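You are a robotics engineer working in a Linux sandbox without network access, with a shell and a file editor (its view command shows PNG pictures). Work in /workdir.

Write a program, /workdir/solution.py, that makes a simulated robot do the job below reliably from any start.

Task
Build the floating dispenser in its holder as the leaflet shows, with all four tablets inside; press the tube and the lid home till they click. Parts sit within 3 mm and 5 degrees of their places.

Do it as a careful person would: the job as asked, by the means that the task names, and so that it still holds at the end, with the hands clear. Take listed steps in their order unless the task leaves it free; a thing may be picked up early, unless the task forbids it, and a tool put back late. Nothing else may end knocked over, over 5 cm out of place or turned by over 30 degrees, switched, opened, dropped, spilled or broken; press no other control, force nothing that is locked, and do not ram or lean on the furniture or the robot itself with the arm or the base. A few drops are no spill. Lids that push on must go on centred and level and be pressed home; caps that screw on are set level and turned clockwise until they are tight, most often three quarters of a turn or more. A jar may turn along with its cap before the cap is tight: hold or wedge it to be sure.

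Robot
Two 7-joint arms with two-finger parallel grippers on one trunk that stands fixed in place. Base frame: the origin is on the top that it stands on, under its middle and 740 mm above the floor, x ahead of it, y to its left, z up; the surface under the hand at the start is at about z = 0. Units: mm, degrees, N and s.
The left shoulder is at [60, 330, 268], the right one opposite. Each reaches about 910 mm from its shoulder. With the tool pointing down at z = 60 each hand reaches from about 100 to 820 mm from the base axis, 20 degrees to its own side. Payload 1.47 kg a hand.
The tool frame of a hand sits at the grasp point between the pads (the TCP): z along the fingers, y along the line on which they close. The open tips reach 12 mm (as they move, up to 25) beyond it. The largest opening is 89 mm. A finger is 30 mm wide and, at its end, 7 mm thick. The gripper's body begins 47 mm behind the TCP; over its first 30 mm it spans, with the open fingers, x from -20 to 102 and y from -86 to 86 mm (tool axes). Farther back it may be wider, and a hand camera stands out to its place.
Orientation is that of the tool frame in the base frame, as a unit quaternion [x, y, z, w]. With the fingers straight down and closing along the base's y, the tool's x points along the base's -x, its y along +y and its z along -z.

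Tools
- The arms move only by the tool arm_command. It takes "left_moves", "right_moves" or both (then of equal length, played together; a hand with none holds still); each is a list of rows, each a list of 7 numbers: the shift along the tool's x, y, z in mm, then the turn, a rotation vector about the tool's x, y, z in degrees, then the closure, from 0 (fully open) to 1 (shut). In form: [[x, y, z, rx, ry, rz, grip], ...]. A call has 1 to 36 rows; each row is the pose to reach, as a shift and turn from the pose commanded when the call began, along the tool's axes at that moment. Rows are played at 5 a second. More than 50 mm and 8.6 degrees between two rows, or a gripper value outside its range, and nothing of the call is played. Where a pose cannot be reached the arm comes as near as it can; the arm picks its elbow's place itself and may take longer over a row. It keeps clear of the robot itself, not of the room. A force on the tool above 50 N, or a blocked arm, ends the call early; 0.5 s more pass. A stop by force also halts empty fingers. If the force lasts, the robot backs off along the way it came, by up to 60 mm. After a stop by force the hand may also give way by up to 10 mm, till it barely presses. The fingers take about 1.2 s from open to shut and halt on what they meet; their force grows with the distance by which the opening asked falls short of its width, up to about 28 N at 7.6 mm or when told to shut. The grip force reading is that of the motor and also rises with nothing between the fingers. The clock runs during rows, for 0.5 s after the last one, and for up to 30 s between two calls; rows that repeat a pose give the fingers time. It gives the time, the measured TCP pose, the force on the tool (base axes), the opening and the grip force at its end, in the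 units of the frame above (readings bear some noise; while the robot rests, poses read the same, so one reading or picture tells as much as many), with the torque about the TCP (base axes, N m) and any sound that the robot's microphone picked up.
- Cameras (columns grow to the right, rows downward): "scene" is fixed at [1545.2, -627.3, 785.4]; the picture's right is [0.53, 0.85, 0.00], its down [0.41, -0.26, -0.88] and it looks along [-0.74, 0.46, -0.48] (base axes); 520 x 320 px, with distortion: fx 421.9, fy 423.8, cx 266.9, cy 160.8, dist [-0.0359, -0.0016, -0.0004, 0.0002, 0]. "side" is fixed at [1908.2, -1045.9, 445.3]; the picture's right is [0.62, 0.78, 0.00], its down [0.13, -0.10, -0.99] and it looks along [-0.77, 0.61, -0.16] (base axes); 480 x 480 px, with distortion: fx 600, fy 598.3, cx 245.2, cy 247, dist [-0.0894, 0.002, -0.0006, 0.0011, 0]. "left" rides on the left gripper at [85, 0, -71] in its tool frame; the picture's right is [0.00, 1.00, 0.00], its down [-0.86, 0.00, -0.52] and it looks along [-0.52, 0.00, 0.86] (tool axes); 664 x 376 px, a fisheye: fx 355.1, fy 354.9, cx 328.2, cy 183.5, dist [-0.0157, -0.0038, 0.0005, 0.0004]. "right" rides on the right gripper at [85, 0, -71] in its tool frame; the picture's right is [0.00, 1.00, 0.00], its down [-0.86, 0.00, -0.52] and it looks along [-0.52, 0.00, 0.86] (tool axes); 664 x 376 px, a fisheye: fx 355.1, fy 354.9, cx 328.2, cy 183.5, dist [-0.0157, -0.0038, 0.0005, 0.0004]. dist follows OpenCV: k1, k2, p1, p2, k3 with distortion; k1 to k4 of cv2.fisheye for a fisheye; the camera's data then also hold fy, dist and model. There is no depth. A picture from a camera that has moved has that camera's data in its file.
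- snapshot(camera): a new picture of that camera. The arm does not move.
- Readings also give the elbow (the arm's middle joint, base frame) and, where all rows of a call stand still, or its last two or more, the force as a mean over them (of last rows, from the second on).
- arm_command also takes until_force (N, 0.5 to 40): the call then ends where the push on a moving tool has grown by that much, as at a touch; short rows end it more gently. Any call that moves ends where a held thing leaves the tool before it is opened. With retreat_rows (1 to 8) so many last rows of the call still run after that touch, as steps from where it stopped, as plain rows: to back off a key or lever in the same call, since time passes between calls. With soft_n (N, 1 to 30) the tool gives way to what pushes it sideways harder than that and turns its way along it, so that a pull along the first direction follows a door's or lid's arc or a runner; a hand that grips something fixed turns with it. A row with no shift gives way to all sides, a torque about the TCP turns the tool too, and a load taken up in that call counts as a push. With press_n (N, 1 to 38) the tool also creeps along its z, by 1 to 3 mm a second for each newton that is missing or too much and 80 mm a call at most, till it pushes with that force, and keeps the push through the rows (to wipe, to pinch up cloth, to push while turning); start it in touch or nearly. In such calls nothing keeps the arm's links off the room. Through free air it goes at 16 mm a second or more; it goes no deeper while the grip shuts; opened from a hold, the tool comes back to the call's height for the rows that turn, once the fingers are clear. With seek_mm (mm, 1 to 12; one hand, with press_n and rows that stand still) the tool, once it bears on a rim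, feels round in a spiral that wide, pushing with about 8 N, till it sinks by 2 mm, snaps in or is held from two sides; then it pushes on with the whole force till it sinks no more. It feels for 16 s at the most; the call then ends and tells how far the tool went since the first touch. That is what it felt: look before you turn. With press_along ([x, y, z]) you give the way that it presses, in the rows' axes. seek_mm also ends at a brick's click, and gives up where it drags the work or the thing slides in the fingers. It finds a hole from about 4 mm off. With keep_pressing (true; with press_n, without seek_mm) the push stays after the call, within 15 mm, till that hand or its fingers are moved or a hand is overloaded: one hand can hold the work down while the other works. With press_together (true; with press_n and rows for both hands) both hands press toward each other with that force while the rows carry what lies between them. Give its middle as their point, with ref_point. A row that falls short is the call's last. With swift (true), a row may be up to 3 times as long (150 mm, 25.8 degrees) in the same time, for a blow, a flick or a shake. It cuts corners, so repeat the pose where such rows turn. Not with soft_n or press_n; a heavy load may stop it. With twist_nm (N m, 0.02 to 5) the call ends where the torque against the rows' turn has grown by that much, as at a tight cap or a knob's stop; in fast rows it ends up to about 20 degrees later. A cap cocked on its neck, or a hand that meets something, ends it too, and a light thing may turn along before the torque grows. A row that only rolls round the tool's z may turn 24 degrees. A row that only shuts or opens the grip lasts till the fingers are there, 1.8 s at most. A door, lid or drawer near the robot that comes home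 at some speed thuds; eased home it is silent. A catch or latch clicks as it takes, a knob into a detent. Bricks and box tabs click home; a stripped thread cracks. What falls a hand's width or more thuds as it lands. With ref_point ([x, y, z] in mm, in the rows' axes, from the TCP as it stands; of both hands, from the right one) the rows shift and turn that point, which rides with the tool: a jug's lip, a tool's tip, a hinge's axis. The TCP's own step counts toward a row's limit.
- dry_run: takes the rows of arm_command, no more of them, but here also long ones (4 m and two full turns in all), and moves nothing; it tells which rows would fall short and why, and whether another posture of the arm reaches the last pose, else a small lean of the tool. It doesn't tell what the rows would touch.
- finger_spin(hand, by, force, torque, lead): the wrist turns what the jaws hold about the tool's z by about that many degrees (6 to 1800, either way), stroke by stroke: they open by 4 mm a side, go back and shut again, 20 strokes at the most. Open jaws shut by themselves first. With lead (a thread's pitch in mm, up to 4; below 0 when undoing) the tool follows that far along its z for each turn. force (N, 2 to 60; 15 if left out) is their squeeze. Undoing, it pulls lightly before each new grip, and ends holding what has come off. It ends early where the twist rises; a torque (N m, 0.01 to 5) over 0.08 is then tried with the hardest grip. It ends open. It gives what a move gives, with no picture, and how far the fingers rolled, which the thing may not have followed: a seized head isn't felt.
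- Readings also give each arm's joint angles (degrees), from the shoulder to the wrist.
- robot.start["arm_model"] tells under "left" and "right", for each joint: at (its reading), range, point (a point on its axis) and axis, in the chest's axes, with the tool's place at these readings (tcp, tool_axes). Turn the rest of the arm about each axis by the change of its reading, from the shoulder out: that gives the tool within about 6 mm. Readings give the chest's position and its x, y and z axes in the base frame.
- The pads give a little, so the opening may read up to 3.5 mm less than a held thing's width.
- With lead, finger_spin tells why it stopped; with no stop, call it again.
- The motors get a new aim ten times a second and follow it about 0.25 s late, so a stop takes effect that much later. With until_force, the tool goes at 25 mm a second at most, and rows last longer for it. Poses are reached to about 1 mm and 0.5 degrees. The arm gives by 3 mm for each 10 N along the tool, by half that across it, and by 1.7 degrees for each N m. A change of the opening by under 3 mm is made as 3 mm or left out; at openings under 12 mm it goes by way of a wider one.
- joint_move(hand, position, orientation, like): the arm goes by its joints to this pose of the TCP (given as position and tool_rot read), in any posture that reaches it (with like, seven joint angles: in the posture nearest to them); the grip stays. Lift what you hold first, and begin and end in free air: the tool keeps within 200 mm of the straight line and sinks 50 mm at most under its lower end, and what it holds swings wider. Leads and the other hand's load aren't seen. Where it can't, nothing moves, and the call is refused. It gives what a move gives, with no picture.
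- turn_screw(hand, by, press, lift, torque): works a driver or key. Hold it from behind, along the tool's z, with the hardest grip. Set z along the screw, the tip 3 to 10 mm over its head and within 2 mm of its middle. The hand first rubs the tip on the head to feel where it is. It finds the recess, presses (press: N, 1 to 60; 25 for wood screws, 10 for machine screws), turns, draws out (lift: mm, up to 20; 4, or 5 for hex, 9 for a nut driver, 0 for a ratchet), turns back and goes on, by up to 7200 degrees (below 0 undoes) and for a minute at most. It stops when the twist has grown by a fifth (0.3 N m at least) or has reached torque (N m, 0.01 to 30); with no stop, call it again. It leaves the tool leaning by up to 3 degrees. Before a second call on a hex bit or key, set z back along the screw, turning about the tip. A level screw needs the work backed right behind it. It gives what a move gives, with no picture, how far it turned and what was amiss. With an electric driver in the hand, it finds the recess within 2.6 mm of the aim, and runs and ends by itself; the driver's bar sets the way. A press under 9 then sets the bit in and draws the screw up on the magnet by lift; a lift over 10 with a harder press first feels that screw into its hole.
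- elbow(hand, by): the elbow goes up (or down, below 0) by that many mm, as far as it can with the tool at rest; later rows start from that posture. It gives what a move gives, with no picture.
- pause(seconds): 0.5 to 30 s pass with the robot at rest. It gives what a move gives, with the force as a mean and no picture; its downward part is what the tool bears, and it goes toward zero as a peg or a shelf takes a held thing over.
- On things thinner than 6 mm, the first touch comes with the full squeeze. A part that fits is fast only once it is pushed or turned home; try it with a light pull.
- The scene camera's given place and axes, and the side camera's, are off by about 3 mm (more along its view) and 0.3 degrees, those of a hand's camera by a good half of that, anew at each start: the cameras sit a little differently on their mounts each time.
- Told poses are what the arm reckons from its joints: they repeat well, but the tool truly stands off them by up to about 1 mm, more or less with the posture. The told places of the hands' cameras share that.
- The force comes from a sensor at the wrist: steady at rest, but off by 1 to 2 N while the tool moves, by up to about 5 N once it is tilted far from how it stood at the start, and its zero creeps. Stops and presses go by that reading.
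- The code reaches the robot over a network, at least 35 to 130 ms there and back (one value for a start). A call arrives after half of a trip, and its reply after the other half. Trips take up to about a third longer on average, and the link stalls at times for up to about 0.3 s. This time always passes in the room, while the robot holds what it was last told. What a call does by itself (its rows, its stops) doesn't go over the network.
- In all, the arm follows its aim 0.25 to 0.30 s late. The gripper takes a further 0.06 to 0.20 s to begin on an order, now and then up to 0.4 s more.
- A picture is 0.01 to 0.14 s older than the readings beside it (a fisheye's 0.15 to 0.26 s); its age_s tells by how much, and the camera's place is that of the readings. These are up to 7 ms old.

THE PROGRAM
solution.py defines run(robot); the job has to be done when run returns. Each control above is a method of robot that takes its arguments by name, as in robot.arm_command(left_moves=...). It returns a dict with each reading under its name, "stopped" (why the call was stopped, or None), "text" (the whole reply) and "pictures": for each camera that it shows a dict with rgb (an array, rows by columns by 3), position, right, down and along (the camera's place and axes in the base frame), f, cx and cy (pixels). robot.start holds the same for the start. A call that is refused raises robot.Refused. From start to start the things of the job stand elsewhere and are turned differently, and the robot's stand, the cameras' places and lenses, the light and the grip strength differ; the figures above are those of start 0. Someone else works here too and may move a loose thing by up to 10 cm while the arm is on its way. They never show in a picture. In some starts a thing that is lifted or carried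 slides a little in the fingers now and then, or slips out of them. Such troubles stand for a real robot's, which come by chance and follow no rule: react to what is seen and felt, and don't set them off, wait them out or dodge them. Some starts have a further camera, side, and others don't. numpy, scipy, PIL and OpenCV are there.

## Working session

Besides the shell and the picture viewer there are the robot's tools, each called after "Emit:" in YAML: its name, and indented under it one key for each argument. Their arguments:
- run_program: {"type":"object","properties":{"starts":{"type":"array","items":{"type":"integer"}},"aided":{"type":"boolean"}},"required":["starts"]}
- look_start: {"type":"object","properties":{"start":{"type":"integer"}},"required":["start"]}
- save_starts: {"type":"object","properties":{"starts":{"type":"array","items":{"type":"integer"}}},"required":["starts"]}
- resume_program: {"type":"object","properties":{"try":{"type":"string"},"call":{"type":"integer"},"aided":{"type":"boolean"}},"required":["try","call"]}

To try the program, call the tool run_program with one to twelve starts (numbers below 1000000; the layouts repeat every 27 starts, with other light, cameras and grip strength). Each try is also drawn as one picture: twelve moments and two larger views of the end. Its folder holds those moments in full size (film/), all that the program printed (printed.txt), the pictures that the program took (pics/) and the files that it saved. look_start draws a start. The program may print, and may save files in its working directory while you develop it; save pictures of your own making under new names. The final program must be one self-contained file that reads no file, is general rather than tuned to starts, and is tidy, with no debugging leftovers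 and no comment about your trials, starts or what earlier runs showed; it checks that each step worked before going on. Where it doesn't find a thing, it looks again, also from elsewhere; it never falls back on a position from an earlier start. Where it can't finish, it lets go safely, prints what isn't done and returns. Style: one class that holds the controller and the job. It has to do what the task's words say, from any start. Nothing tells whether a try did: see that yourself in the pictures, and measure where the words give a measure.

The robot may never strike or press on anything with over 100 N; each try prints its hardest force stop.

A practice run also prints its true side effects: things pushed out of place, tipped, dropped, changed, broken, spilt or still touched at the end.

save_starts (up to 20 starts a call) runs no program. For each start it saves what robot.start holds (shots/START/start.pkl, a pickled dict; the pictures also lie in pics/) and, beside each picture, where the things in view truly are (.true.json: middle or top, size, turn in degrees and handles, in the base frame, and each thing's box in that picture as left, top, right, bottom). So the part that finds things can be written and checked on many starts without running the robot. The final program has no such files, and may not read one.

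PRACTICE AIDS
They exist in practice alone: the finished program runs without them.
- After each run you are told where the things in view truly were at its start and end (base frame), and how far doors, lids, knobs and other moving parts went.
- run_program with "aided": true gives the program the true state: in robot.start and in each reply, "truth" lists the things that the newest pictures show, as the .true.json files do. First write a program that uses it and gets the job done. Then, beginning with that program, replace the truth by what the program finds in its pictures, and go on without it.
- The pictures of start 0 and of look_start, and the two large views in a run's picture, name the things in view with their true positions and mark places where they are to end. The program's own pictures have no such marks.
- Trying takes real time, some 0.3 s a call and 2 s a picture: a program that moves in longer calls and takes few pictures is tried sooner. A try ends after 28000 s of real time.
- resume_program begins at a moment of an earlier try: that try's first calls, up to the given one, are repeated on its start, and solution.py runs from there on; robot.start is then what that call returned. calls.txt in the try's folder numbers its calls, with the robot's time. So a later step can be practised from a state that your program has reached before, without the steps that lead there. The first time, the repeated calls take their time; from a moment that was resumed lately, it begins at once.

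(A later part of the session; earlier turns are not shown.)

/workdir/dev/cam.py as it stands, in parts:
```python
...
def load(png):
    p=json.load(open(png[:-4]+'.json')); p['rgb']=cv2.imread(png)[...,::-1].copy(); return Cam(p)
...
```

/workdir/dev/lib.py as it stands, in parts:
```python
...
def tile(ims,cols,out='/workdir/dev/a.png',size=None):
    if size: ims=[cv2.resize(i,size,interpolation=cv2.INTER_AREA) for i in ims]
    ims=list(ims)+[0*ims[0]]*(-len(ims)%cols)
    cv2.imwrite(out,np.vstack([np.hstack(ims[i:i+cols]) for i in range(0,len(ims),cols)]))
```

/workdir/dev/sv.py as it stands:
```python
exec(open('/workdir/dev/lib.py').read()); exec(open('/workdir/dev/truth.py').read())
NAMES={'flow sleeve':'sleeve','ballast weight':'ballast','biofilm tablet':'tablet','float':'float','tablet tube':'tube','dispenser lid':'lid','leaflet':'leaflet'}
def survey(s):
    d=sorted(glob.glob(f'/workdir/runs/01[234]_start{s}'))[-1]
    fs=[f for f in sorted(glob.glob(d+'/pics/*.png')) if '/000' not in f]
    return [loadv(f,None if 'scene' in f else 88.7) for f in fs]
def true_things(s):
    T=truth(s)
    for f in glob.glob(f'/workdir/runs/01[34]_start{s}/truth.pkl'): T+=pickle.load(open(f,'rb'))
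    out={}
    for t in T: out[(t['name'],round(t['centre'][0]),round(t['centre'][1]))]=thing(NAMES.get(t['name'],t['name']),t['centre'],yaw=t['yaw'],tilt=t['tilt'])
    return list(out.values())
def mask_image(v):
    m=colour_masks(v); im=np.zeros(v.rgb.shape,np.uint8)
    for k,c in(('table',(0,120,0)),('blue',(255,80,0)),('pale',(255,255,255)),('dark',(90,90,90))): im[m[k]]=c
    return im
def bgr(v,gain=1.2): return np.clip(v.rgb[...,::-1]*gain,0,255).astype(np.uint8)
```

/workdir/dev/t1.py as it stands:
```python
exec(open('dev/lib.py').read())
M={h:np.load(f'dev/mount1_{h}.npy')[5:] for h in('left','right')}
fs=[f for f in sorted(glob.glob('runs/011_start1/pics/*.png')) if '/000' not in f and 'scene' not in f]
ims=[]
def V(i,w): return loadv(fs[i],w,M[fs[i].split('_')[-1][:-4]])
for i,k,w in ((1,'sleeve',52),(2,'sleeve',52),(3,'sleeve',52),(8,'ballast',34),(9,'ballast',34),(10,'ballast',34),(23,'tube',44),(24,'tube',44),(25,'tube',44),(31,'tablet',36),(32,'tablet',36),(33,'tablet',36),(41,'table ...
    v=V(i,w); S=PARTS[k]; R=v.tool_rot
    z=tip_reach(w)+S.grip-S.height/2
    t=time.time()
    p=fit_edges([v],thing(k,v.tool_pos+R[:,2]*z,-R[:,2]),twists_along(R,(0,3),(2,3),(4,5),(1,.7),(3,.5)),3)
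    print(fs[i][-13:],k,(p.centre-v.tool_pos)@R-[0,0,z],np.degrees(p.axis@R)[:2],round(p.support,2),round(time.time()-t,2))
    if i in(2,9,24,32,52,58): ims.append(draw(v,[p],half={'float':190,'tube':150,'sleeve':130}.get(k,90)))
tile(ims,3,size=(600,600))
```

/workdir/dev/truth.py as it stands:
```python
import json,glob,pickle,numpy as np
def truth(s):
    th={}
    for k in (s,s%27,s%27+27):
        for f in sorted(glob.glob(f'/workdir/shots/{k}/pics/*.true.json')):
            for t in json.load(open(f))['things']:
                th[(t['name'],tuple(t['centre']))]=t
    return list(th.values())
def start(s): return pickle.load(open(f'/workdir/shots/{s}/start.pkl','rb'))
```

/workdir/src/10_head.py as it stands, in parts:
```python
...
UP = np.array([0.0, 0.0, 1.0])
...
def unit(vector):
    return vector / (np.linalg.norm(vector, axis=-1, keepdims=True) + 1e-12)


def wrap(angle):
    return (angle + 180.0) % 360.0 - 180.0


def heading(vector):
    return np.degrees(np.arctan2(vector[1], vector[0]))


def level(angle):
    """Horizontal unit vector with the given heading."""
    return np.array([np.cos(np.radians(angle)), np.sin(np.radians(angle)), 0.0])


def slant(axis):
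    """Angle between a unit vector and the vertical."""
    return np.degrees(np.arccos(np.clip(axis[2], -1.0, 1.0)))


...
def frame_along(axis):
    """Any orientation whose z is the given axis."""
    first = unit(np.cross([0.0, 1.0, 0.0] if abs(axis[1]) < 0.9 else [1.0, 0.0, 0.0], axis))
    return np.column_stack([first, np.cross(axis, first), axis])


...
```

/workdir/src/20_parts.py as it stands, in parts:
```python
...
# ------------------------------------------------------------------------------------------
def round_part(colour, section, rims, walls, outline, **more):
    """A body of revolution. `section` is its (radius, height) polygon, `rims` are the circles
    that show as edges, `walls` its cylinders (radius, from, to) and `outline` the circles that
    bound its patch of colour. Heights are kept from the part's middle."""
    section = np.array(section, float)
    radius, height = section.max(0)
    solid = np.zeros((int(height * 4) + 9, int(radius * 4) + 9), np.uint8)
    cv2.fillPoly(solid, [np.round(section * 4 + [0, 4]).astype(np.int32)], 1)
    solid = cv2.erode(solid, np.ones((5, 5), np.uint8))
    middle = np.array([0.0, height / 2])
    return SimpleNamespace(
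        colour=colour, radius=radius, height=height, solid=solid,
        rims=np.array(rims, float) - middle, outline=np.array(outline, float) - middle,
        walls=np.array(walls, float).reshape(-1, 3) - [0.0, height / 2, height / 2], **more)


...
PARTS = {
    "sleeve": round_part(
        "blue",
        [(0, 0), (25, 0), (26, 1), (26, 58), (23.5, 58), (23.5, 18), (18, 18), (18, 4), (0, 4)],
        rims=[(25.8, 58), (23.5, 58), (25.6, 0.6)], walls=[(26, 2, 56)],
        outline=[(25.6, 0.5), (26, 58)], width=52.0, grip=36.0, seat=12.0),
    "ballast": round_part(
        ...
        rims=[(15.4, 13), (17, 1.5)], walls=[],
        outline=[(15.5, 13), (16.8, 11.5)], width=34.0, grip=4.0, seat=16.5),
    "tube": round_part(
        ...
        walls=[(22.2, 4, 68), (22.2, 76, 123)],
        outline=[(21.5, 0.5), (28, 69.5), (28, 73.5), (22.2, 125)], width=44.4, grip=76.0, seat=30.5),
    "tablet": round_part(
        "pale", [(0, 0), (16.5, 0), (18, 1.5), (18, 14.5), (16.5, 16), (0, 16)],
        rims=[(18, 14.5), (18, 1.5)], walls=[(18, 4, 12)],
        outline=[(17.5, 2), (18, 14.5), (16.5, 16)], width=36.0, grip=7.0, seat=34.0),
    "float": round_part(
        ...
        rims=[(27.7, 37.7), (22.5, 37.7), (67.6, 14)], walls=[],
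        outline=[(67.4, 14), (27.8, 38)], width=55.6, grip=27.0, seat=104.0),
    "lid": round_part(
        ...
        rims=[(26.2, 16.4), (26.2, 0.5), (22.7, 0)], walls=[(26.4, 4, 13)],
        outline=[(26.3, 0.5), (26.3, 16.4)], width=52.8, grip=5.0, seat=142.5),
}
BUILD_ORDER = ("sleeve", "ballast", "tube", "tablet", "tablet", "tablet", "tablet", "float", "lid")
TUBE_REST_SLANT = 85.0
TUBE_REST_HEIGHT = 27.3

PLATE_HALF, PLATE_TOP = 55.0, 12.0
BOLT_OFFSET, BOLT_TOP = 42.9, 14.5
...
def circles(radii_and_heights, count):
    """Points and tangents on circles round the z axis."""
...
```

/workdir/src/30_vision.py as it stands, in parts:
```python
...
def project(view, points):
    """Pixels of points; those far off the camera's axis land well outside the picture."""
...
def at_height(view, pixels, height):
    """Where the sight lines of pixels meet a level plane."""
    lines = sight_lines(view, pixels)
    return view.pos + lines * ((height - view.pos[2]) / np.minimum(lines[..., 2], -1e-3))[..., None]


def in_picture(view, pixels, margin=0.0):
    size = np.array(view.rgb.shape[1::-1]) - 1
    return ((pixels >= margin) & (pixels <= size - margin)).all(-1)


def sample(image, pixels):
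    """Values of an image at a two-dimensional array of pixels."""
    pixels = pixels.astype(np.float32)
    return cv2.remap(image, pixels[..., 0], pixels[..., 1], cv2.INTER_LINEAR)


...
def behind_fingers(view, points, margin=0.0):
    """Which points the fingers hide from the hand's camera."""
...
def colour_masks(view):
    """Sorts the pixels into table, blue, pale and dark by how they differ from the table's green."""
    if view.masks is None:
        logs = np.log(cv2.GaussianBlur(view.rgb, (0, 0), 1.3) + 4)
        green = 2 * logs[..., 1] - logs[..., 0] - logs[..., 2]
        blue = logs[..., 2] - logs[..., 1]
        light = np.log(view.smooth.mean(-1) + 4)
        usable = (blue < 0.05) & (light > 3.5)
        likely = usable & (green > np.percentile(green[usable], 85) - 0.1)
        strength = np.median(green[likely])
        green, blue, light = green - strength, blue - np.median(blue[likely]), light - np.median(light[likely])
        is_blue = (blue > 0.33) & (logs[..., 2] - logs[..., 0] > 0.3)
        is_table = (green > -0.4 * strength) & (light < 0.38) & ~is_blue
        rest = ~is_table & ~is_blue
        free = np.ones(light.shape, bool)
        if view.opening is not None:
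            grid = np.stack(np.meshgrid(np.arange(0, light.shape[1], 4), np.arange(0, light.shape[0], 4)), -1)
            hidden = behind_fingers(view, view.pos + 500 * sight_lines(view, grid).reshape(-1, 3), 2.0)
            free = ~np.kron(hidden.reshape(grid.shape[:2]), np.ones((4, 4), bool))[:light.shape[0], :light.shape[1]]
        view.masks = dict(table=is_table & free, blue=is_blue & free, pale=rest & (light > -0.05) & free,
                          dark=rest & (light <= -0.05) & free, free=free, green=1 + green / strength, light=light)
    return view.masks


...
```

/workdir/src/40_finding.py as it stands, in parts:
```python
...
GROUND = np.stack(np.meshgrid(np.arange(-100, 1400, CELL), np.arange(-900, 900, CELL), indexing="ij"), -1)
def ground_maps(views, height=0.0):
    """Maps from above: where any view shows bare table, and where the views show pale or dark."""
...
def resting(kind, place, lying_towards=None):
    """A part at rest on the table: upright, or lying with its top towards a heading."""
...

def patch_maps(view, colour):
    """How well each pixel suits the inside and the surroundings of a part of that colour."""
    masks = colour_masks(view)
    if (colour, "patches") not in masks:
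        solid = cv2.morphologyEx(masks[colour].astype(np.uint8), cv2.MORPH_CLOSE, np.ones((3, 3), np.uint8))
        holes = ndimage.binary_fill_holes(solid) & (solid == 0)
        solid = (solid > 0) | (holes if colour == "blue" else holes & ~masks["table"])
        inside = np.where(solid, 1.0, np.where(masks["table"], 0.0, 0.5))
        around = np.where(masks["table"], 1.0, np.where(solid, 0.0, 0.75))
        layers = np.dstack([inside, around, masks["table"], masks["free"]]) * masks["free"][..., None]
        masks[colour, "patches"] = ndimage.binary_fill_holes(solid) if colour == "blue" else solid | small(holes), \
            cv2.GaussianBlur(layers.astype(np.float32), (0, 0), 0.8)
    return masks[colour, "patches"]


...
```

```bash
cd /workdir; python - <<'E'
s=open('/workdir/src/40_finding.py').read()
a=s.index('def patch_maps'); 
new='''def is_unusual(part):
    """Whether a part rests otherwise than it is laid out: the tube lying, the others upright."""
    return (45 < slant(part.axis) < 135) != (part.kind == "tube") or slant(part.axis) > 135


def patch_maps(view, colour):
    """A view's patches of one colour, and four layers: how well each pixel suits the inside of
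    such a part, how well its surroundings, whether it shows table, and whether it is in sight."""
    masks = colour_masks(view)
    if (colour, "patches") not in masks:
        solid = cv2.morphologyEx(masks[colour].astype(np.uint8), cv2.MORPH_CLOSE, np.ones((3, 3), np.uint8)) > 0
        labels = ndimage.label(ndimage.binary_fill_holes(solid) & ~solid)[0]
        holes = (labels > 0) & (np.bincount(labels.ravel())[labels] < 0.06 * labels.size)
        patches = solid | holes
        solid |= holes & ~masks["table"]
        inside = np.where(solid, 1.0, np.where(masks["table"], 0.0, 0.5))
        around = np.where(masks["table"], 1.0, np.where(solid, 0.0, 0.75))
        layers = np.dstack([inside, around, masks["table"], masks["free"]]) * masks["free"][..., None]
        masks[colour, "patches"] = patches, cv2.GaussianBlur(layers.astype(np.float32), (0, 0), 0.8)
    return masks[colour, "patches"]


def silhouette(view, part):
    corners = circles(PARTS[part.kind].outline, 24)[0] @ frame_along(part.axis).T + part.centre
    return cv2.convexHull(project(view, corners).astype(np.float32), clockwise=False)[:, 0]


def covers(view, part, point, margin):
    """Whether a point lies within a part's silhouette, widened by `margin` pixels."""
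    return cv2.pointPolygonTest(silhouette(view, part), tuple(map(float, project(view, point))), True) > -margin


def outline_match(view, part, span, count=9):
    """Slides a part's outline over the table by up to `span`. Gives the best match with the
    view's colours, the share of the outline that is in sight, and the shift."""
    hull = silhouette(view, part)
    hull = np.vstack([hull, hull[:1]])
    run = np.append(0, np.cumsum(np.linalg.norm(np.diff(hull, axis=0), axis=1)))
    rim = np.column_stack([np.interp(np.linspace(0, run[-1], 48, endpoint=False), run, each) for each in hull.T])
    outward = unit(np.roll(rim, -1, 0) - np.roll(rim, 1, 0))[:, ::-1] * [1, -1]
    scale = view.focal[0] / np.linalg.norm(part.centre - view.pos)
    steps = np.linspace(-span, span, count)
    shifts = np.stack(np.meshgrid(steps, steps, 0.0), -1).reshape(-1, 3)
    slide = (project(view, part.centre + shifts) - project(view, part.centre))[:, None]
    layers, slack = patch_maps(view, PARTS[part.kind].colour)[1], scale * (0.8 + 0.7 * span / (count - 1))
    inner = sample(layers, slide + rim - outward * (0.5 + slack))
    outer = sample(layers, slide + rim + outward * (2.0 + slack))
    deeper = sample(layers, slide + 0.6 * rim + 0.4 * rim.mean(0))
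    seen = inner[..., 3] * outer[..., 3]
    agree = inner[..., 0] * outer[..., 1] * (1 - 0.5 * deeper[..., 2])
    score = agree.sum(1) / (seen.sum(1) + 1.5) * (outer[..., 2].sum(1) > 0.3 * seen.sum(1))
    best = score.argmax()
    return score[best], seen[best].mean(), shifts[best]


def patch_middles(view, colour):
    """Middle pixel and inner radius of each patch of a colour that has table beside it."""
    patches, layers = patch_maps(view, colour)
    depth = cv2.GaussianBlur(ndimage.distance_transform_edt(np.pad(patches, 1))[1:-1, 1:-1], (0, 0), 1.5)
    peaks = np.argwhere((depth == ndimage.maximum_filter(depth, 9)) & (depth > 2))
    middles = []
    for row, column in sorted(peaks, key=lambda peak: -depth[tuple(peak)]):
        pixel, radius = np.array([column, row]), depth[row, column]
        ring = pixel + (1.5 * radius + 3) * circles([(1, 0)], 24)[0][None, :, :2]
        if sample(layers, ring)[0, :, 2].mean() > 0.15 and all(
                np.linalg.norm(pixel - other) > 1.2 * size for other, size in middles):
            middles.append((pixel, radius))
    return middles


def fitted_poses(view, kind, pixel, radius, allowed):
    """The best upright and the best lying pose of a part at a patch with that inner radius."""
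    shape = PARTS[kind]
    for headings in [[None]] if kind == "float" else [[None], range(0, 180, 15)]:
        place = at_height(view, pixel, resting(kind, [0, 0], headings[0]).centre[2])
        width = radius * np.linalg.norm(place - view.pos) / view.focal[0]
        if not allowed(place) or not 0.35 * min(shape.radius, shape.height / 2) < width < 1.35 * shape.radius + 4:
            continue
        size, best = max(shape.radius, shape.height / 2), None
        for span, turns in ((0.6 * size, headings), (0.15 * size, (-6, 0, 6)), (0.05 * size, (-2, 0, 2))):
            options = turns if best is None else [None] if best[1] is None else [best[1] + each for each in turns]
            best = max(((outline_match(view, resting(kind, place, each), span), each) for each in options),
                       key=lambda match: match[0][0])
            place = place + best[0][2]
            if best[0][0] < 0.4:
                break
        if best[0][0] > 0.5 and best[0][1] > 0.5:
            part = resting(kind, place, best[1])
            part.view = view
            yield part


def surface_values(view, image, part, rings):
    """An image's values on circles round a part's axis, and how squarely the wall faces the camera there."""
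    points, tangents = (each @ frame_along(part.axis).T for each in circles(rings, 48))
    facing = (np.cross(tangents, part.axis) * unit(view.pos - part.centre - points)).sum(1)
    pixels = project(view, part.centre + points)
    clear = in_picture(view, pixels, 1) & ~behind_fingers(view, part.centre + points, 1.0)
    return sample(image, pixels[None])[0][clear], facing[clear]


def tube_axis(views, tube):
    """The tube's axis, pointing from the slotted end to the plain one."""
    slotted = np.zeros(2)
    for view in views:
        grooves = cv2.morphologyEx(colour_masks(view)["light"], cv2.MORPH_BLACKHAT, np.ones((13, 13), np.uint8))
        ends = [surface_values(view, grooves, tube, [(22.2, end * along) for along in range(18, 52, 3)])
                for end in (-1, 1)]
        if all((facing > 0.35).sum() > 30 for _, facing in ends):
            slotted += [values[facing > 0.35].mean() for values, facing in ends]
    if slotted[0] >= slotted[1]:
        return tube.axis
    return tube.axis * [-1, -1, 1] if 45 < slant(tube.axis) < 135 else -tube.axis


def tint(views, disc):
    """How green a disc is, the table being 1: tablets are tinted, the ballast is bare metal."""
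    found = []
    for view in views:
        face = PARTS[disc.kind].height / 2 * np.sign((view.pos - disc.centre) @ disc.axis)
        image = np.dstack([colour_masks(view)["green"], view.smooth.max(-1)])
        values = surface_values(view, image, disc, [(4, face), (9, face)])[0]
        if len(values) > 60 and np.median(values[:, 1]) < 245:
            found.append(np.median(values[:, 0]))
    return np.median(found) if found else TINT_LIMIT


def find_parts(views, kinds, allowed, built=()):
    """The loose parts of these kinds in some views, at `allowed` places and apart from those `built` in."""
    shapes = {"tablet" if kind == "ballast" else kind for kind in kinds}
    candidates = [part for view in views for colour in {PARTS[kind].colour for kind in shapes}
                  for pixel, radius in patch_middles(view, colour) for kind in shapes if PARTS[kind].colour == colour
                  for part in fitted_poses(view, kind, pixel, radius, allowed)]
    for part in candidates:
        matches = np.array([outline_match(view, part, 3.0 if len(views) > 1 else 0.5, 5)[:2] for view in views])
        matches[:, 0] -= 0.12 * is_unusual(part)
        part.match = max(matches[:, 0] * (matches[:, 1] > 0.5))
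        part.weight = (np.maximum(matches[:, 0] - 0.4, 0) * matches[:, 1]).sum()
    found = []
    for part in sorted(candidates, key=lambda each: -each.weight):
        if part.match > 0.55 and not any(
                covers(part.view, other, part.centre, 2) or np.linalg.norm(part.centre - other.centre) < 25
                for other in [*built, *found]):
            found.append(part)
    for part in found:
        if part.kind == "tube":
            part.axis = tube_axis(views, part)
        elif part.kind == "tablet" and "ballast" in kinds and tint(views, part) < TINT_LIMIT:
            part.kind, part.centre = "ballast", part.centre - UP * 1.5
    return found


'''
open('/workdir/src/40_finding.py','w').write(s[:a]+new)
s=open('/workdir/src/20_parts.py').read()
s=s.replace("TUBE_REST_HEIGHT = 27.3\n","TUBE_REST_HEIGHT = 27.3\nTINT_LIMIT = 0.33\n")
open('/workdir/src/20_parts.py','w').write(s)
E
cat > dev/t3.py <<'E'
exec(open('/workdir/dev/sv.py').read())
R=pickle.load(open('/workdir/dev/rooms.pkl','rb'))
def allowed_fn(V,H,L):
    hull=cv2.convexHull(GROUND[ground_maps(V)['table']>0].astype(np.float32))
    def f(c):
        d=c[:2]-L[:2]; a=d@level(L[2])[:2]; b=d@level(L[2]+90)[:2]
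        return cv2.pointPolygonTest(hull,(float(c[0]),float(c[1])),True)>10 and not(abs(b)<210 and 0<a<193) and np.linalg.norm(c[:2])>70 and min(np.hypot(c[0]-60,abs(c[1])-330),999)>70 and np.hypot(c[0]-60,abs(c[1])-330)<950
    return f
for s in [int(a) for a in sys.argv[1:]] or range(1,28):
    V=survey(s)[:4]; T=[t for t in true_things(s) if t.kind!='leaflet']; H,L,_=R[s]; al=allowed_fn(V,H,L); t=time.time()
    P=find_parts(V,set(BUILD_ORDER),al); t=time.time()-t
    msg=[]; errs=[]; used=set(); m=[]
    for p in P:
        k=min(range(len(T)),key=lambda k:np.linalg.norm((T[k].centre-p.centre)[:2])); q=T[k]; e=np.linalg.norm((q.centre-p.centre)[:2])
        if e>15 or p.kind!=q.kind or is_unusual(p) or (p.kind=='tube' and abs(wrap(heading(p.axis)-q.yaw-180))>8): msg.append(f'FALSE {p.kind} {p.centre.round()} s{slant(p.axis):.0f} m{p.match:.2f} near {q.kind} {e:.0f}'); continue
        used|={j for j in range(len(T)) if np.linalg.norm(T[j].centre-q.centre)<4}; errs.append(e); m.append(p.match)
    msg+=[f'MISS {T[k].kind} {T[k].centre}' for k in range(len(T)) if k not in used]
    print(s,f'{t:.1f}s e{max(errs):.1f} m{min(m):.2f}',*msg)
E
python dev/t3.py
```

```text
1 1.2s e4.9 m0.67
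2 1.2s e4.8 m0.67
3 1.2s e3.6 m0.64
4 1.4s e5.0 m0.70 FALSE ballast [315.  82.   6.] s0 m0.56 near lid 83 FALSE ballast [317.  17.   6.] s0 m0.61 near tablet 108
5 1.0s e4.9 m0.72 MISS tube [ 780. -164.   27.]
6 1.1s e2.3 m0.68 FALSE tablet [ 112. -420.   18.] s90 m0.69 near tablet 2 FALSE tube [ 143. -806.   27.] s85 m0.71 near tablet 386 MISS tablet [ 111. -422.    8.]
7 1.0s e5.6 m0.57 FALSE tube [ 609. -210.   27.] s85 m0.67 near tube 21 MISS tablet [738. -78.   8.] MISS tube [ 595. -194.   27.] MISS tablet [738. -79.   8.] MISS tube [ 595. -195.   27.]
8 1.1s e5.5 m0.64
9 1.0s e5.5 m0.62 FALSE tablet [ 623. -161.   18.] s90 m0.56 near tablet 8 MISS tablet [742. 109.   8.] MISS tablet [ 630. -158.    8.] MISS tablet [ 810. -227.    8.]
10 1.1s e6.0 m0.76 FALSE tablet [ 216. -486.   18.] s90 m0.69 near tablet 3 FALSE ballast [ 323. -117.   16.] s90 m0.64 near tablet 80 MISS tablet [ 217. -488.    8.]
11 1.2s e5.2 m0.64 FALSE ballast [241. -19.  16.] s90 m0.66 near ballast 3 FALSE tablet [ 294. -762.    8.] s0 m0.60 near tablet 469 FALSE tablet [649. 556.  18.] s90 m0.55 near float 400 MISS ballast [243. -16.   7.] MISS tablet [313.   2.   8.]
12 1.3s e4.2 m0.69 FALSE tube [ 139. -808.   27.] s85 m0.70 near tablet 581 FALSE tube [ 313. -158.   27.] s85 m0.56 near tablet 99
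13 1.1s e4.4 m0.61 FALSE ballast [382. -33.  16.] s90 m0.59 near ballast 4 MISS ballast [385. -31.   7.]
14 1.1s e4.1 m0.62 FALSE tablet [ 198. -399.   18.] s90 m0.71 near tablet 2 MISS tablet [ 200. -398.    8.]
15 1.4s e6.7 m0.67
16 1.1s e8.8 m0.59 MISS ballast [813.  43.   7.]
17 1.2s e5.5 m0.60 FALSE tablet [546.  95.  18.] s90 m0.65 near tablet 1 FALSE tablet [547.  14.  18.] s90 m0.61 near tablet 2 MISS tablet [ 686. -189.    8.] MISS tablet [549.  13.   8.] MISS tablet [547.  95.   8.]
18 1.3s e4.8 m0.71
19 1.0s e3.0 m0.63 FALSE tablet [662. -38.  18.] s90 m0.57 near tablet 4 FALSE tube [ 191. -394.   27.] s85 m0.55 near float 331 MISS tablet [666. -37.   8.] MISS tablet [ 726. -180.    8.]
20 1.1s e3.3 m0.70 FALSE ballast [ 619. -203.   16.] s90 m0.64 near ballast 5 MISS ballast [ 624. -202.    7.]
21 1.2s e6.7 m0.60 FALSE ballast [457.  65.  16.] s90 m0.62 near ballast 7 MISS ballast [464.  62.   7.]
22 1.2s e5.5 m0.67
23 1.2s e5.6 m0.62
24 1.1s e6.0 m0.75
25 1.1s e9.6 m0.69
26 1.1s e3.6 m0.75 FALSE ballast [322.  18.  16.] s90 m0.62 near lid 99
27 1.0s e2.5 m0.60 MISS tablet [737.  -1.   8.]
```

```bash
cd /workdir; python - <<'E'
exec(open('/workdir/dev/sv.py').read())
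rows=[]
for s,xy in((17,(549,13)),(20,(624,-202)),(14,(200,-398)),(11,(313,2)),(7,(738,-78)),(5,(780,-164)),(7,(595,-194)),(9,(810,-227))):
    q=min(true_things(s),key=lambda t:np.linalg.norm(t.centre[:2]-xy)); p=resting(q.kind,q.centre,q.yaw+180 if q.kind=='tube' else None)
    V=[v for v in survey(s)[:4] if in_picture(v,project(v,p.centre),5)][:2]; V=(V*2)[:2]
    for v in V:
        u=project(v,p.centre).round().astype(int); h=45 if q.kind=='tube' else 25
        for im in(bgr(v),mask_image(v)):
            im=cv2.copyMakeBorder(im,h,h,h,h,0)[u[1]:u[1]+2*h,u[0]:u[0]+2*h]; k=200/(2*h); im=cv2.resize(im,(200,200),interpolation=cv2.INTER_NEAREST)
            cv2.polylines(im,[((silhouette(v,p)-u+h+.5)*k).astype(np.int32)],True,(0,0,255),1); rows.append(im)
        print(s,np.round(outline_match(v,p,4)[:2],2),end='; ')
tile(rows,8)
E
```

```text
17 [0.51 1.  ]; 17 [0.45 1.  ]; 20 [0.86 1.  ]; 20 [0.94 1.  ]; 14 [0.43 1.  ]; 14 [0.55 1.  ]; 11 [0.07 0.06]; 11 [0.74 0.17]; 7 [0.   0.02]; 7 [0.52 1.  ]; 5 [0.54 0.3 ]; 5 [0.6 1. ]; 7 [0.4 1. ]; 7 [0.57 1.  ]; 9 [0.   0.33]; 9 [0.44 1.  ]; 
```

View /workdir/dev/a.png

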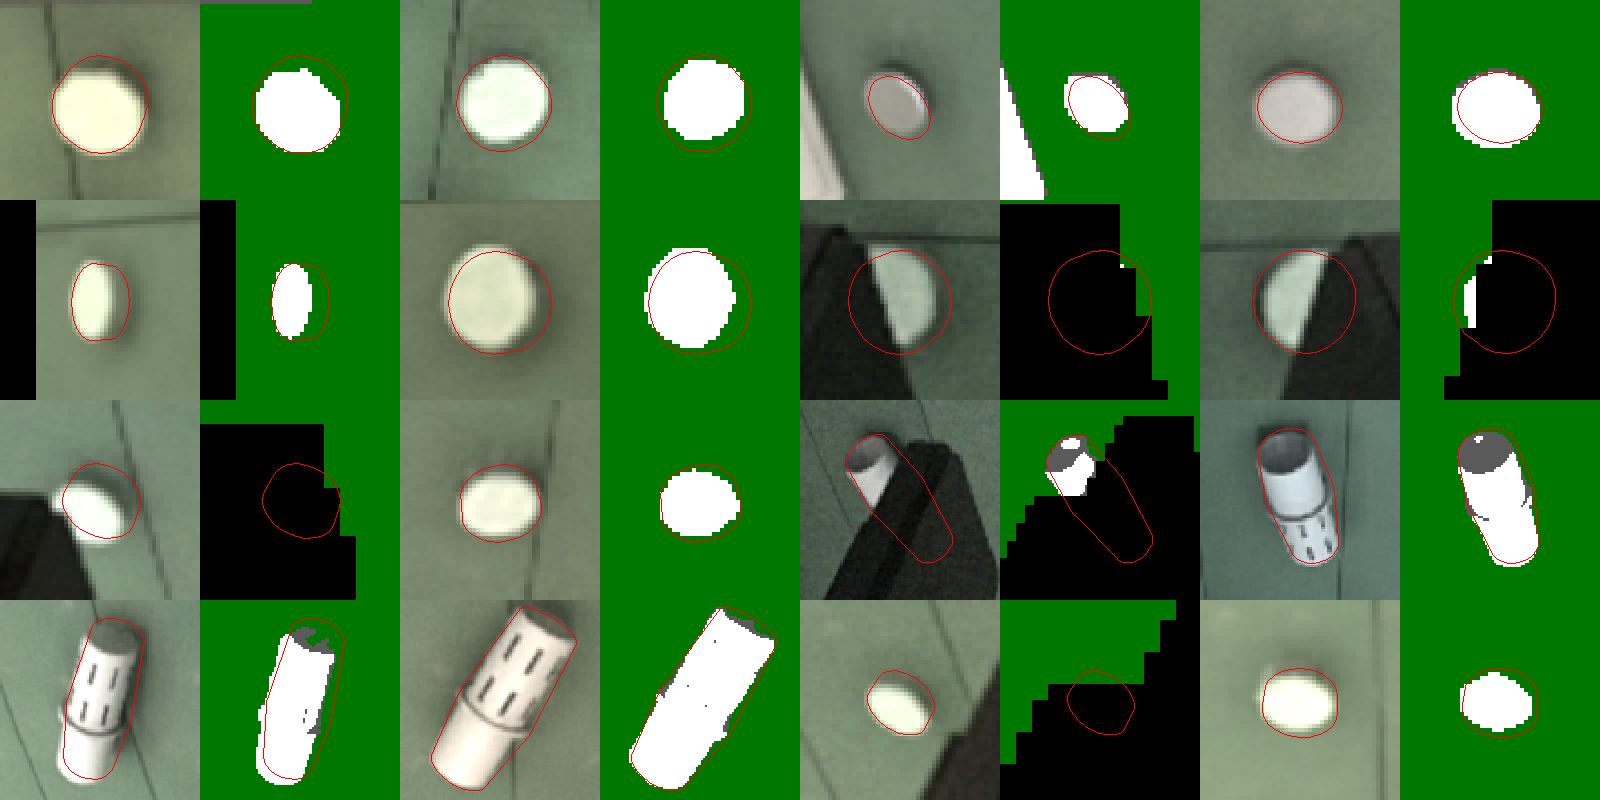

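```bash
cd /workdir; python - <<'E'
s=open('/workdir/src/40_finding.py').read()
a=s.index('def silhouette'); b=s.index('def patch_middles')
new='''def silhouette(view, part, core=False):
    """A part's convex outline in a view. Its core leaves out what may be lost in the shade."""
    shape = PARTS[part.kind]
    corners = circles(shape.core if core else shape.outline, 24)[0] @ frame_along(part.axis).T + part.centre
    if core and shape.colour == "pale" and part.kind != "float":
        corners = corners[corners[:, 2] > 0.3 * corners[:, 2].max()]
    return cv2.convexHull(project(view, corners).astype(np.float32), clockwise=False)[:, 0]


def covers(view, part, point, margin):
    """Whether a point lies within a part's silhouette, widened by `margin` pixels."""
    return cv2.pointPolygonTest(silhouette(view, part), tuple(map(float, project(view, point))), True) > -margin


def rim_pixels(hull, widening):
    """Evenly spaced pixels round a convex outline that is widened by so many pixels."""
    hull = np.vstack([hull, hull[:1]])
    run = np.append(0, np.cumsum(np.linalg.norm(np.diff(hull, axis=0), axis=1)))
    rim = np.column_stack([np.interp(np.linspace(0, run[-1], 48, endpoint=False), run, each) for each in hull.T])
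    return rim + widening * unit(np.roll(rim, -1, 0) - np.roll(rim, 1, 0))[:, ::-1] * [1, -1]


def outline_match(view, part, span, count=9):
    """Slides a part's outline over the table by up to `span`. Gives the best match with the
    view's colours, the share of the outline that is in sight, and the shift."""
    steps = np.linspace(-span, span, count)
    shifts = np.stack(np.meshgrid(steps, steps, 0.0), -1).reshape(-1, 3)
    slide = (project(view, part.centre + shifts) - project(view, part.centre))[:, None]
    slack = view.focal[0] / np.linalg.norm(part.centre - view.pos) * (0.6 + 0.7 * span / (count - 1))
    layers, core = patch_maps(view, PARTS[part.kind].colour)[1], rim_pixels(silhouette(view, part, True), -0.5 - slack)
    inner, deeper = sample(layers, slide + core), sample(layers, slide + 0.6 * core + 0.4 * core.mean(0))
    outer = sample(layers, slide + rim_pixels(silhouette(view, part), 2.0 + slack))
    seen = np.minimum(inner[..., 3].mean(1), outer[..., 3].mean(1))
    filled = (inner[..., 0] * (1 - 0.5 * deeper[..., 2])).sum(1) / (inner[..., 3].sum(1) + 1)
    apart = outer[..., 1].sum(1) / (outer[..., 3].sum(1) + 1)
    score = (filled + apart - 1) * (outer[..., 2].mean(1) > 0.3 * seen) * (seen > 0.3)
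    best = score.argmax()
    return score[best], seen[best], shifts[best]


'''
s=s[:a]+new+s[b:]
s=s.replace('np.where(masks["table"], 0.0, 0.5))','np.where(masks["table"], 0.0, 0.4))')
s=s.replace("if best[0][0] < 0.4:","if best[0][0] < 0.35:")
open('/workdir/src/40_finding.py','w').write(s)
s=open('/workdir/src/20_parts.py').read()
s=s.replace("def round_part(colour, section, rims, walls, outline, **more):","def round_part(colour, section, rims, walls, outline, core, **more):")
s=s.replace("""its cylinders (radius, from, to) and `outline` the circles that
    bound its patch of colour. Heights are kept from the part's middle.""","""its cylinders (radius, from, to); the circles `outline` bound its
    patch of colour from outside and `core` from inside. Heights are kept from the part's middle.""")
s=s.replace("outline=np.array(outline, float) - middle,\n","outline=np.array(outline, float) - middle,\n        core=np.array(core, float) - middle,\n")
s=s.replace("outline=[(25.6, 0.5), (26, 58)], width","outline=[(25.6, 0.5), (26, 58)], core=[(25.6, 0.5), (26, 58)],\n        width")
s=s.replace("outline=[(15.5, 13), (16.8, 11.5)], width","outline=[(17, 2), (17, 12)], core=[(16, 0.5), (16, 12.5)],\n        width")
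s=s.replace("(22.2, 125)], width","(22.2, 125)], core=[(21.5, 1), (22.2, 125)],\n        width")
s=s.replace("outline=[(17.5, 2), (18, 14.5), (16.5, 16)], width","outline=[(17.5, 4), (17.5, 15)], core=[(16.5, 0.5), (16.5, 15.5)],\n        width")
s=s.replace("outline=[(67.4, 14), (27.8, 38)], width","outline=[(68, 14), (27.8, 38)], core=[(66, 15)],\n        width")
s=s.replace("outline=[(26.3, 0.5), (26.3, 16.4)], width","outline=[(26.3, 0.5), (26.3, 16.4)], core=[(26.3, 0.5), (26.3, 16.4)],\n        width")
s=s.replace("""[(0, 0), (16.5, 0), (18, 1.5), (18, 14.5), (16.5, 16), (0, 16)],
        rims=[(18, 14.5), (18, 1.5)]""","""[(0, 0), (15.8, 0), (18, 2.3), (18, 13.7), (15.8, 16), (0, 16)],
        rims=[(16, 16), (18, 13.7), (18, 2.3), (16, 0)]""")
open('/workdir/src/20_parts.py','w').write(s)
s=open('/workdir/src/30_vision.py').read()
s=s.replace(".reshape(-1, 3), 2.0)",".reshape(-1, 3), 0.8)")
open('/workdir/src/30_vision.py','w').write(s)
E
python dev/t3.py | cut -c1-250; python dev/t1.py | grep tablet
```

```text
1 1.5s e4.6 m0.89
2 1.5s e4.8 m0.73 FALSE tube [ 684. -458.   62.] s180 m0.64 near tube 470 FALSE tube [685. 482.  62.] s0 m0.61 near float 279 FALSE tube [315. -76.  62.] s180 m0.56 near tube 63 FALSE tube [ 277. -617.   62.] s0 m0.58 near tablet 414
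3 1.5s e3.7 m0.81
4 1.7s e5.2 m0.86 FALSE ballast [ -29. -327.    6.] s0 m0.57 near tablet 323 FALSE ballast [318.  16.   6.] s0 m0.58 near tablet 108
5 1.3s e4.7 m0.68 FALSE tube [ 773. -167.   27.] s85 m0.69 near tube 8 MISS tube [ 780. -164.   27.]
6 1.4s e3.8 m0.76 FALSE tube [ 145. -799.   27.] s85 m0.77 near tablet 379 FALSE tube [225. 119.  62.] s180 m0.59 near tube 61
7 1.4s e5.7 m0.71 FALSE ballast [ -24. -355.    6.] s0 m0.65 near ballast 415
8 1.5s e4.2 m0.88 FALSE tube [227. 684.  62.] s180 m0.64 near float 309
9 1.4s e7.0 m0.79 FALSE tube [527.  68.  62.] s180 m0.66 near tube 105
10 1.6s e5.3 m0.71 FALSE tube [686. 124.  62.] s180 m0.66 near tablet 364 FALSE tube [  38. -699.   62.] s180 m0.61 near tablet 276 FALSE ballast [ 323. -116.   16.] s90 m0.59 near tablet 79
11 1.7s e5.4 m0.85 FALSE tablet [ 296. -748.    8.] s0 m0.69 near tablet 456 FALSE tablet [315.   4.  18.] s90 m0.63 near tablet 3 FALSE tablet [645. 547.  18.] s90 m0.62 near float 389 FALSE tube [ 122. -673.   62.] s0 m0.57 near tablet 401 MISS tab
12 1.7s e4.7 m0.79 FALSE tube [ 142. -800.   27.] s85 m0.77 near tablet 572 FALSE tube [432.  57.  62.] s180 m0.56 near tablet 70 FALSE ballast [ 290. -186.    6.] s0 m0.57 near tablet 78
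13 1.6s e4.4 m0.79 FALSE tube [ 423. -243.   62.] s180 m0.65 near tablet 111 FALSE tube [685. 466.  62.] s180 m0.65 near tablet 460 FALSE tube [ 687. -482.   62.] s180 m0.61 near tablet 459 FALSE tube [420. 130.  62.] s180 m0.58 near tablet 48 FALSE 
14 1.4s e3.4 m0.82 FALSE tube [152.  80.  62.] s180 m0.55 near tube 61 FALSE tube [ 123. -673.   62.] s0 m0.59 near tablet 286 FALSE tablet [ 306. -749.   18.] s90 m0.58 near tablet 367 FALSE tube [ 223. -674.   62.] s0 m0.60 near tablet 277
15 1.6s e6.4 m0.87
16 1.4s e7.9 m0.68
17 1.6s e5.5 m0.87 FALSE lid [662. -23.   8.] s0 m0.66 near sleeve 37 FALSE lid [656.   8.   8.] s0 m0.66 near sleeve 30 FALSE tablet [ -21. -335.    8.] s0 m0.63 near float 410 MISS sleeve [629.  -6.  29.]
18 1.9s e6.7 m0.84 FALSE tube [ 681. -475.   62.] s180 m0.62 near tablet 349 FALSE tablet [ 502. -341.   18.] s90 m0.64 near tablet 140 FALSE tablet [ 294. -749.   18.] s90 m0.60 near tablet 424 FALSE tube [ 204. -672.   62.] s0 m0.60 near tablet 377
19 1.4s e2.8 m0.84 FALSE tube [ 243. -392.   27.] s85 m0.61 near ballast 325
20 1.6s e3.3 m0.78 FALSE tube [439. 133.  62.] s180 m0.66 near tube 93 FALSE tube [494. 111.  62.] s180 m0.66 near tube 89
21 1.6s e8.4 m0.80 FALSE tube [387. 208.  62.] s180 m0.56 near float 128 FALSE tube [ 289. -615.   62.] s0 m0.58 near tube 413
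22 1.4s e5.5 m0.84
23 1.5s e6.6 m0.78 FALSE tube [365. 309.  62.] s0 m0.56 near ballast 91
24 1.5s e6.0 m0.75 FALSE tube [ 239. -671.   62.] s180 m0.58 near tablet 370
25 1.5s e9.3 m0.85 FALSE tube [ 370. -137.   62.] s180 m0.55 near tube 93
26 1.6s e3.3 m0.69 FALSE tube [ 683. -481.   62.] s180 m0.60 near tablet 558 FALSE ballast [323.  17.  16.] s90 m0.57 near lid 99 FALSE ballast [490. 100.  16.] s90 m0.57 near tablet 75
27 1.6s e4.1 m0.71 FALSE tube [475. 371.  62.] s0 m0.56 near float 233 FALSE ballast [-52.  65.  16.] s90 m0.61 near float 399
149_right.png tablet [-0.33 -0.15 -0.49] [-0.37  0.12] 0.78 0.04
151_right.png tablet [-0.25 -0.13 -0.43] [-0.76  0.09] 0.69 0.04
158_right.png tablet [-0.28 -0.16 -0.42] [-0.62  0.06] 0.71 0.04
/206_left.png tablet [-0.73  0.11  0.59] [-0.57 -0.04] 0.69 0.04
/209_left.png tablet [-0.8   0.13  0.69] [-0.54 -0.03] 0.67 0.04
/212_left.png tablet [-0.85  0.12  0.67] [-0.37 -0.04] 0.66 0.04
```

```bash
cd /workdir; python - <<'E'
s=open('/workdir/src/40_finding.py').read()
s=s.replace('''def patch_middles''','''def is_gone(view, part):
    """Whether a view shows bare table where a part is thought to be."""
    core = rim_pixels(silhouette(view, part, True), 0.0)
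    layers = sample(patch_maps(view, "pale")[1], np.array([share * core + (1 - share) * core.mean(0) for share in (0.3, 0.6)]))
    return layers[..., 2].mean() > (0.7 if part.kind == "float" else 0.5)


def patch_middles''')
s=s.replace("if part.match > 0.55 and not any(","if part.match > 0.6 and not any(is_gone(view, part) for view in views) and not any(")
s=s.replace("for part in fitted_poses(view, kind, pixel, radius, allowed)]","for part in fitted_poses(view, kind, pixel, radius, allowed) if allowed(part.centre)]")
s=s.replace("part.weight = (np.maximum(matches[:, 0] - 0.4, 0) * matches[:, 1]).sum()","part.weight = (np.maximum(matches[:, 0] - 0.4, 0) ** 2 * matches[:, 1]).sum()")
open('/workdir/src/40_finding.py','w').write(s)
E
sed -i 's/True)>10 and/True)>30 and/' dev/t3.py; python dev/t3.py | cut -c1-250 | grep -E "FALSE|MISS"
python - <<'E'
exec(open('/workdir/dev/sv.py').read())
ims=[]
def box(v,im,lo,hi,k,u0):
    import itertools
    C=np.array(list(itertools.product(*zip(lo,hi))),float)
    for i in range(8):
        for j in range(i):
            if (C[i]!=C[j]).sum()==1: cv2.polylines(im,[((project(v,np.linspace(C[i],C[j],8))-u0+.5)*k).astype(np.int32)],False,(0,0,255),1)
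for v,h in((survey(13)[2],70),(survey(13)[3],70),(survey(2)[4],90),(survey(9)[4],90),(survey(5)[4],70),(survey(10)[4],90)):
    u=project(v,[20,0,80]).round().astype(int); k=420/(2*h)
    im=cv2.resize(cv2.copyMakeBorder(bgr(v,2),200,200,200,200,0)[u[1]+200-h:u[1]+200+h,u[0]+200-h:u[0]+200+h],(420,420),interpolation=cv2.INTER_CUBIC)
    box(v,im,(-55,-27,75),(85,27,100),k,u-h); ims.append(im)
tile(ims,3)
E
```

```text
2 1.6s e4.8 m0.73 FALSE tube [ 684. -458.   62.] s180 m0.64 near tube 470 FALSE tube [685. 482.  62.] s0 m0.61 near float 279
5 1.3s e4.7 m0.68 FALSE tube [ 773. -167.   27.] s85 m0.69 near tube 8 MISS tube [ 780. -164.   27.]
7 1.4s e5.7 m0.71 FALSE ballast [ -24. -355.    6.] s0 m0.65 near ballast 415
9 1.4s e7.0 m0.79 FALSE tube [527.  68.  62.] s180 m0.66 near tube 105
10 1.5s e5.3 m0.71 FALSE tube [686. 124.  62.] s180 m0.66 near tablet 364 FALSE tube [  38. -699.   62.] s180 m0.61 near tablet 276
11 1.5s e5.4 m0.85 FALSE tablet [315.   4.  18.] s90 m0.63 near tablet 3 MISS tablet [313.   2.   8.]
13 1.5s e4.4 m0.79 FALSE tube [685. 466.  62.] s180 m0.65 near tablet 460 FALSE tube [ 687. -482.   62.] s180 m0.61 near tablet 459 FALSE tube [ 294. -622.   62.] s180 m0.63 near tablet 434
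14 1.3s e3.6 m0.82 FALSE tube [ 223. -674.   62.] s0 m0.60 near tablet 277
17 1.4s e5.5 m0.87 FALSE lid [656.   8.   8.] s0 m0.66 near sleeve 30 FALSE tablet [ -21. -335.    8.] s0 m0.63 near float 410 MISS sleeve [629.  -6.  29.]
18 1.7s e6.7 m0.84 FALSE tube [ 681. -475.   62.] s180 m0.62 near tablet 349 FALSE tube [ 204. -672.   62.] s0 m0.60 near tablet 377
26 1.4s e3.3 m0.69 FALSE tube [ 683. -481.   62.] s180 m0.60 near tablet 558
```

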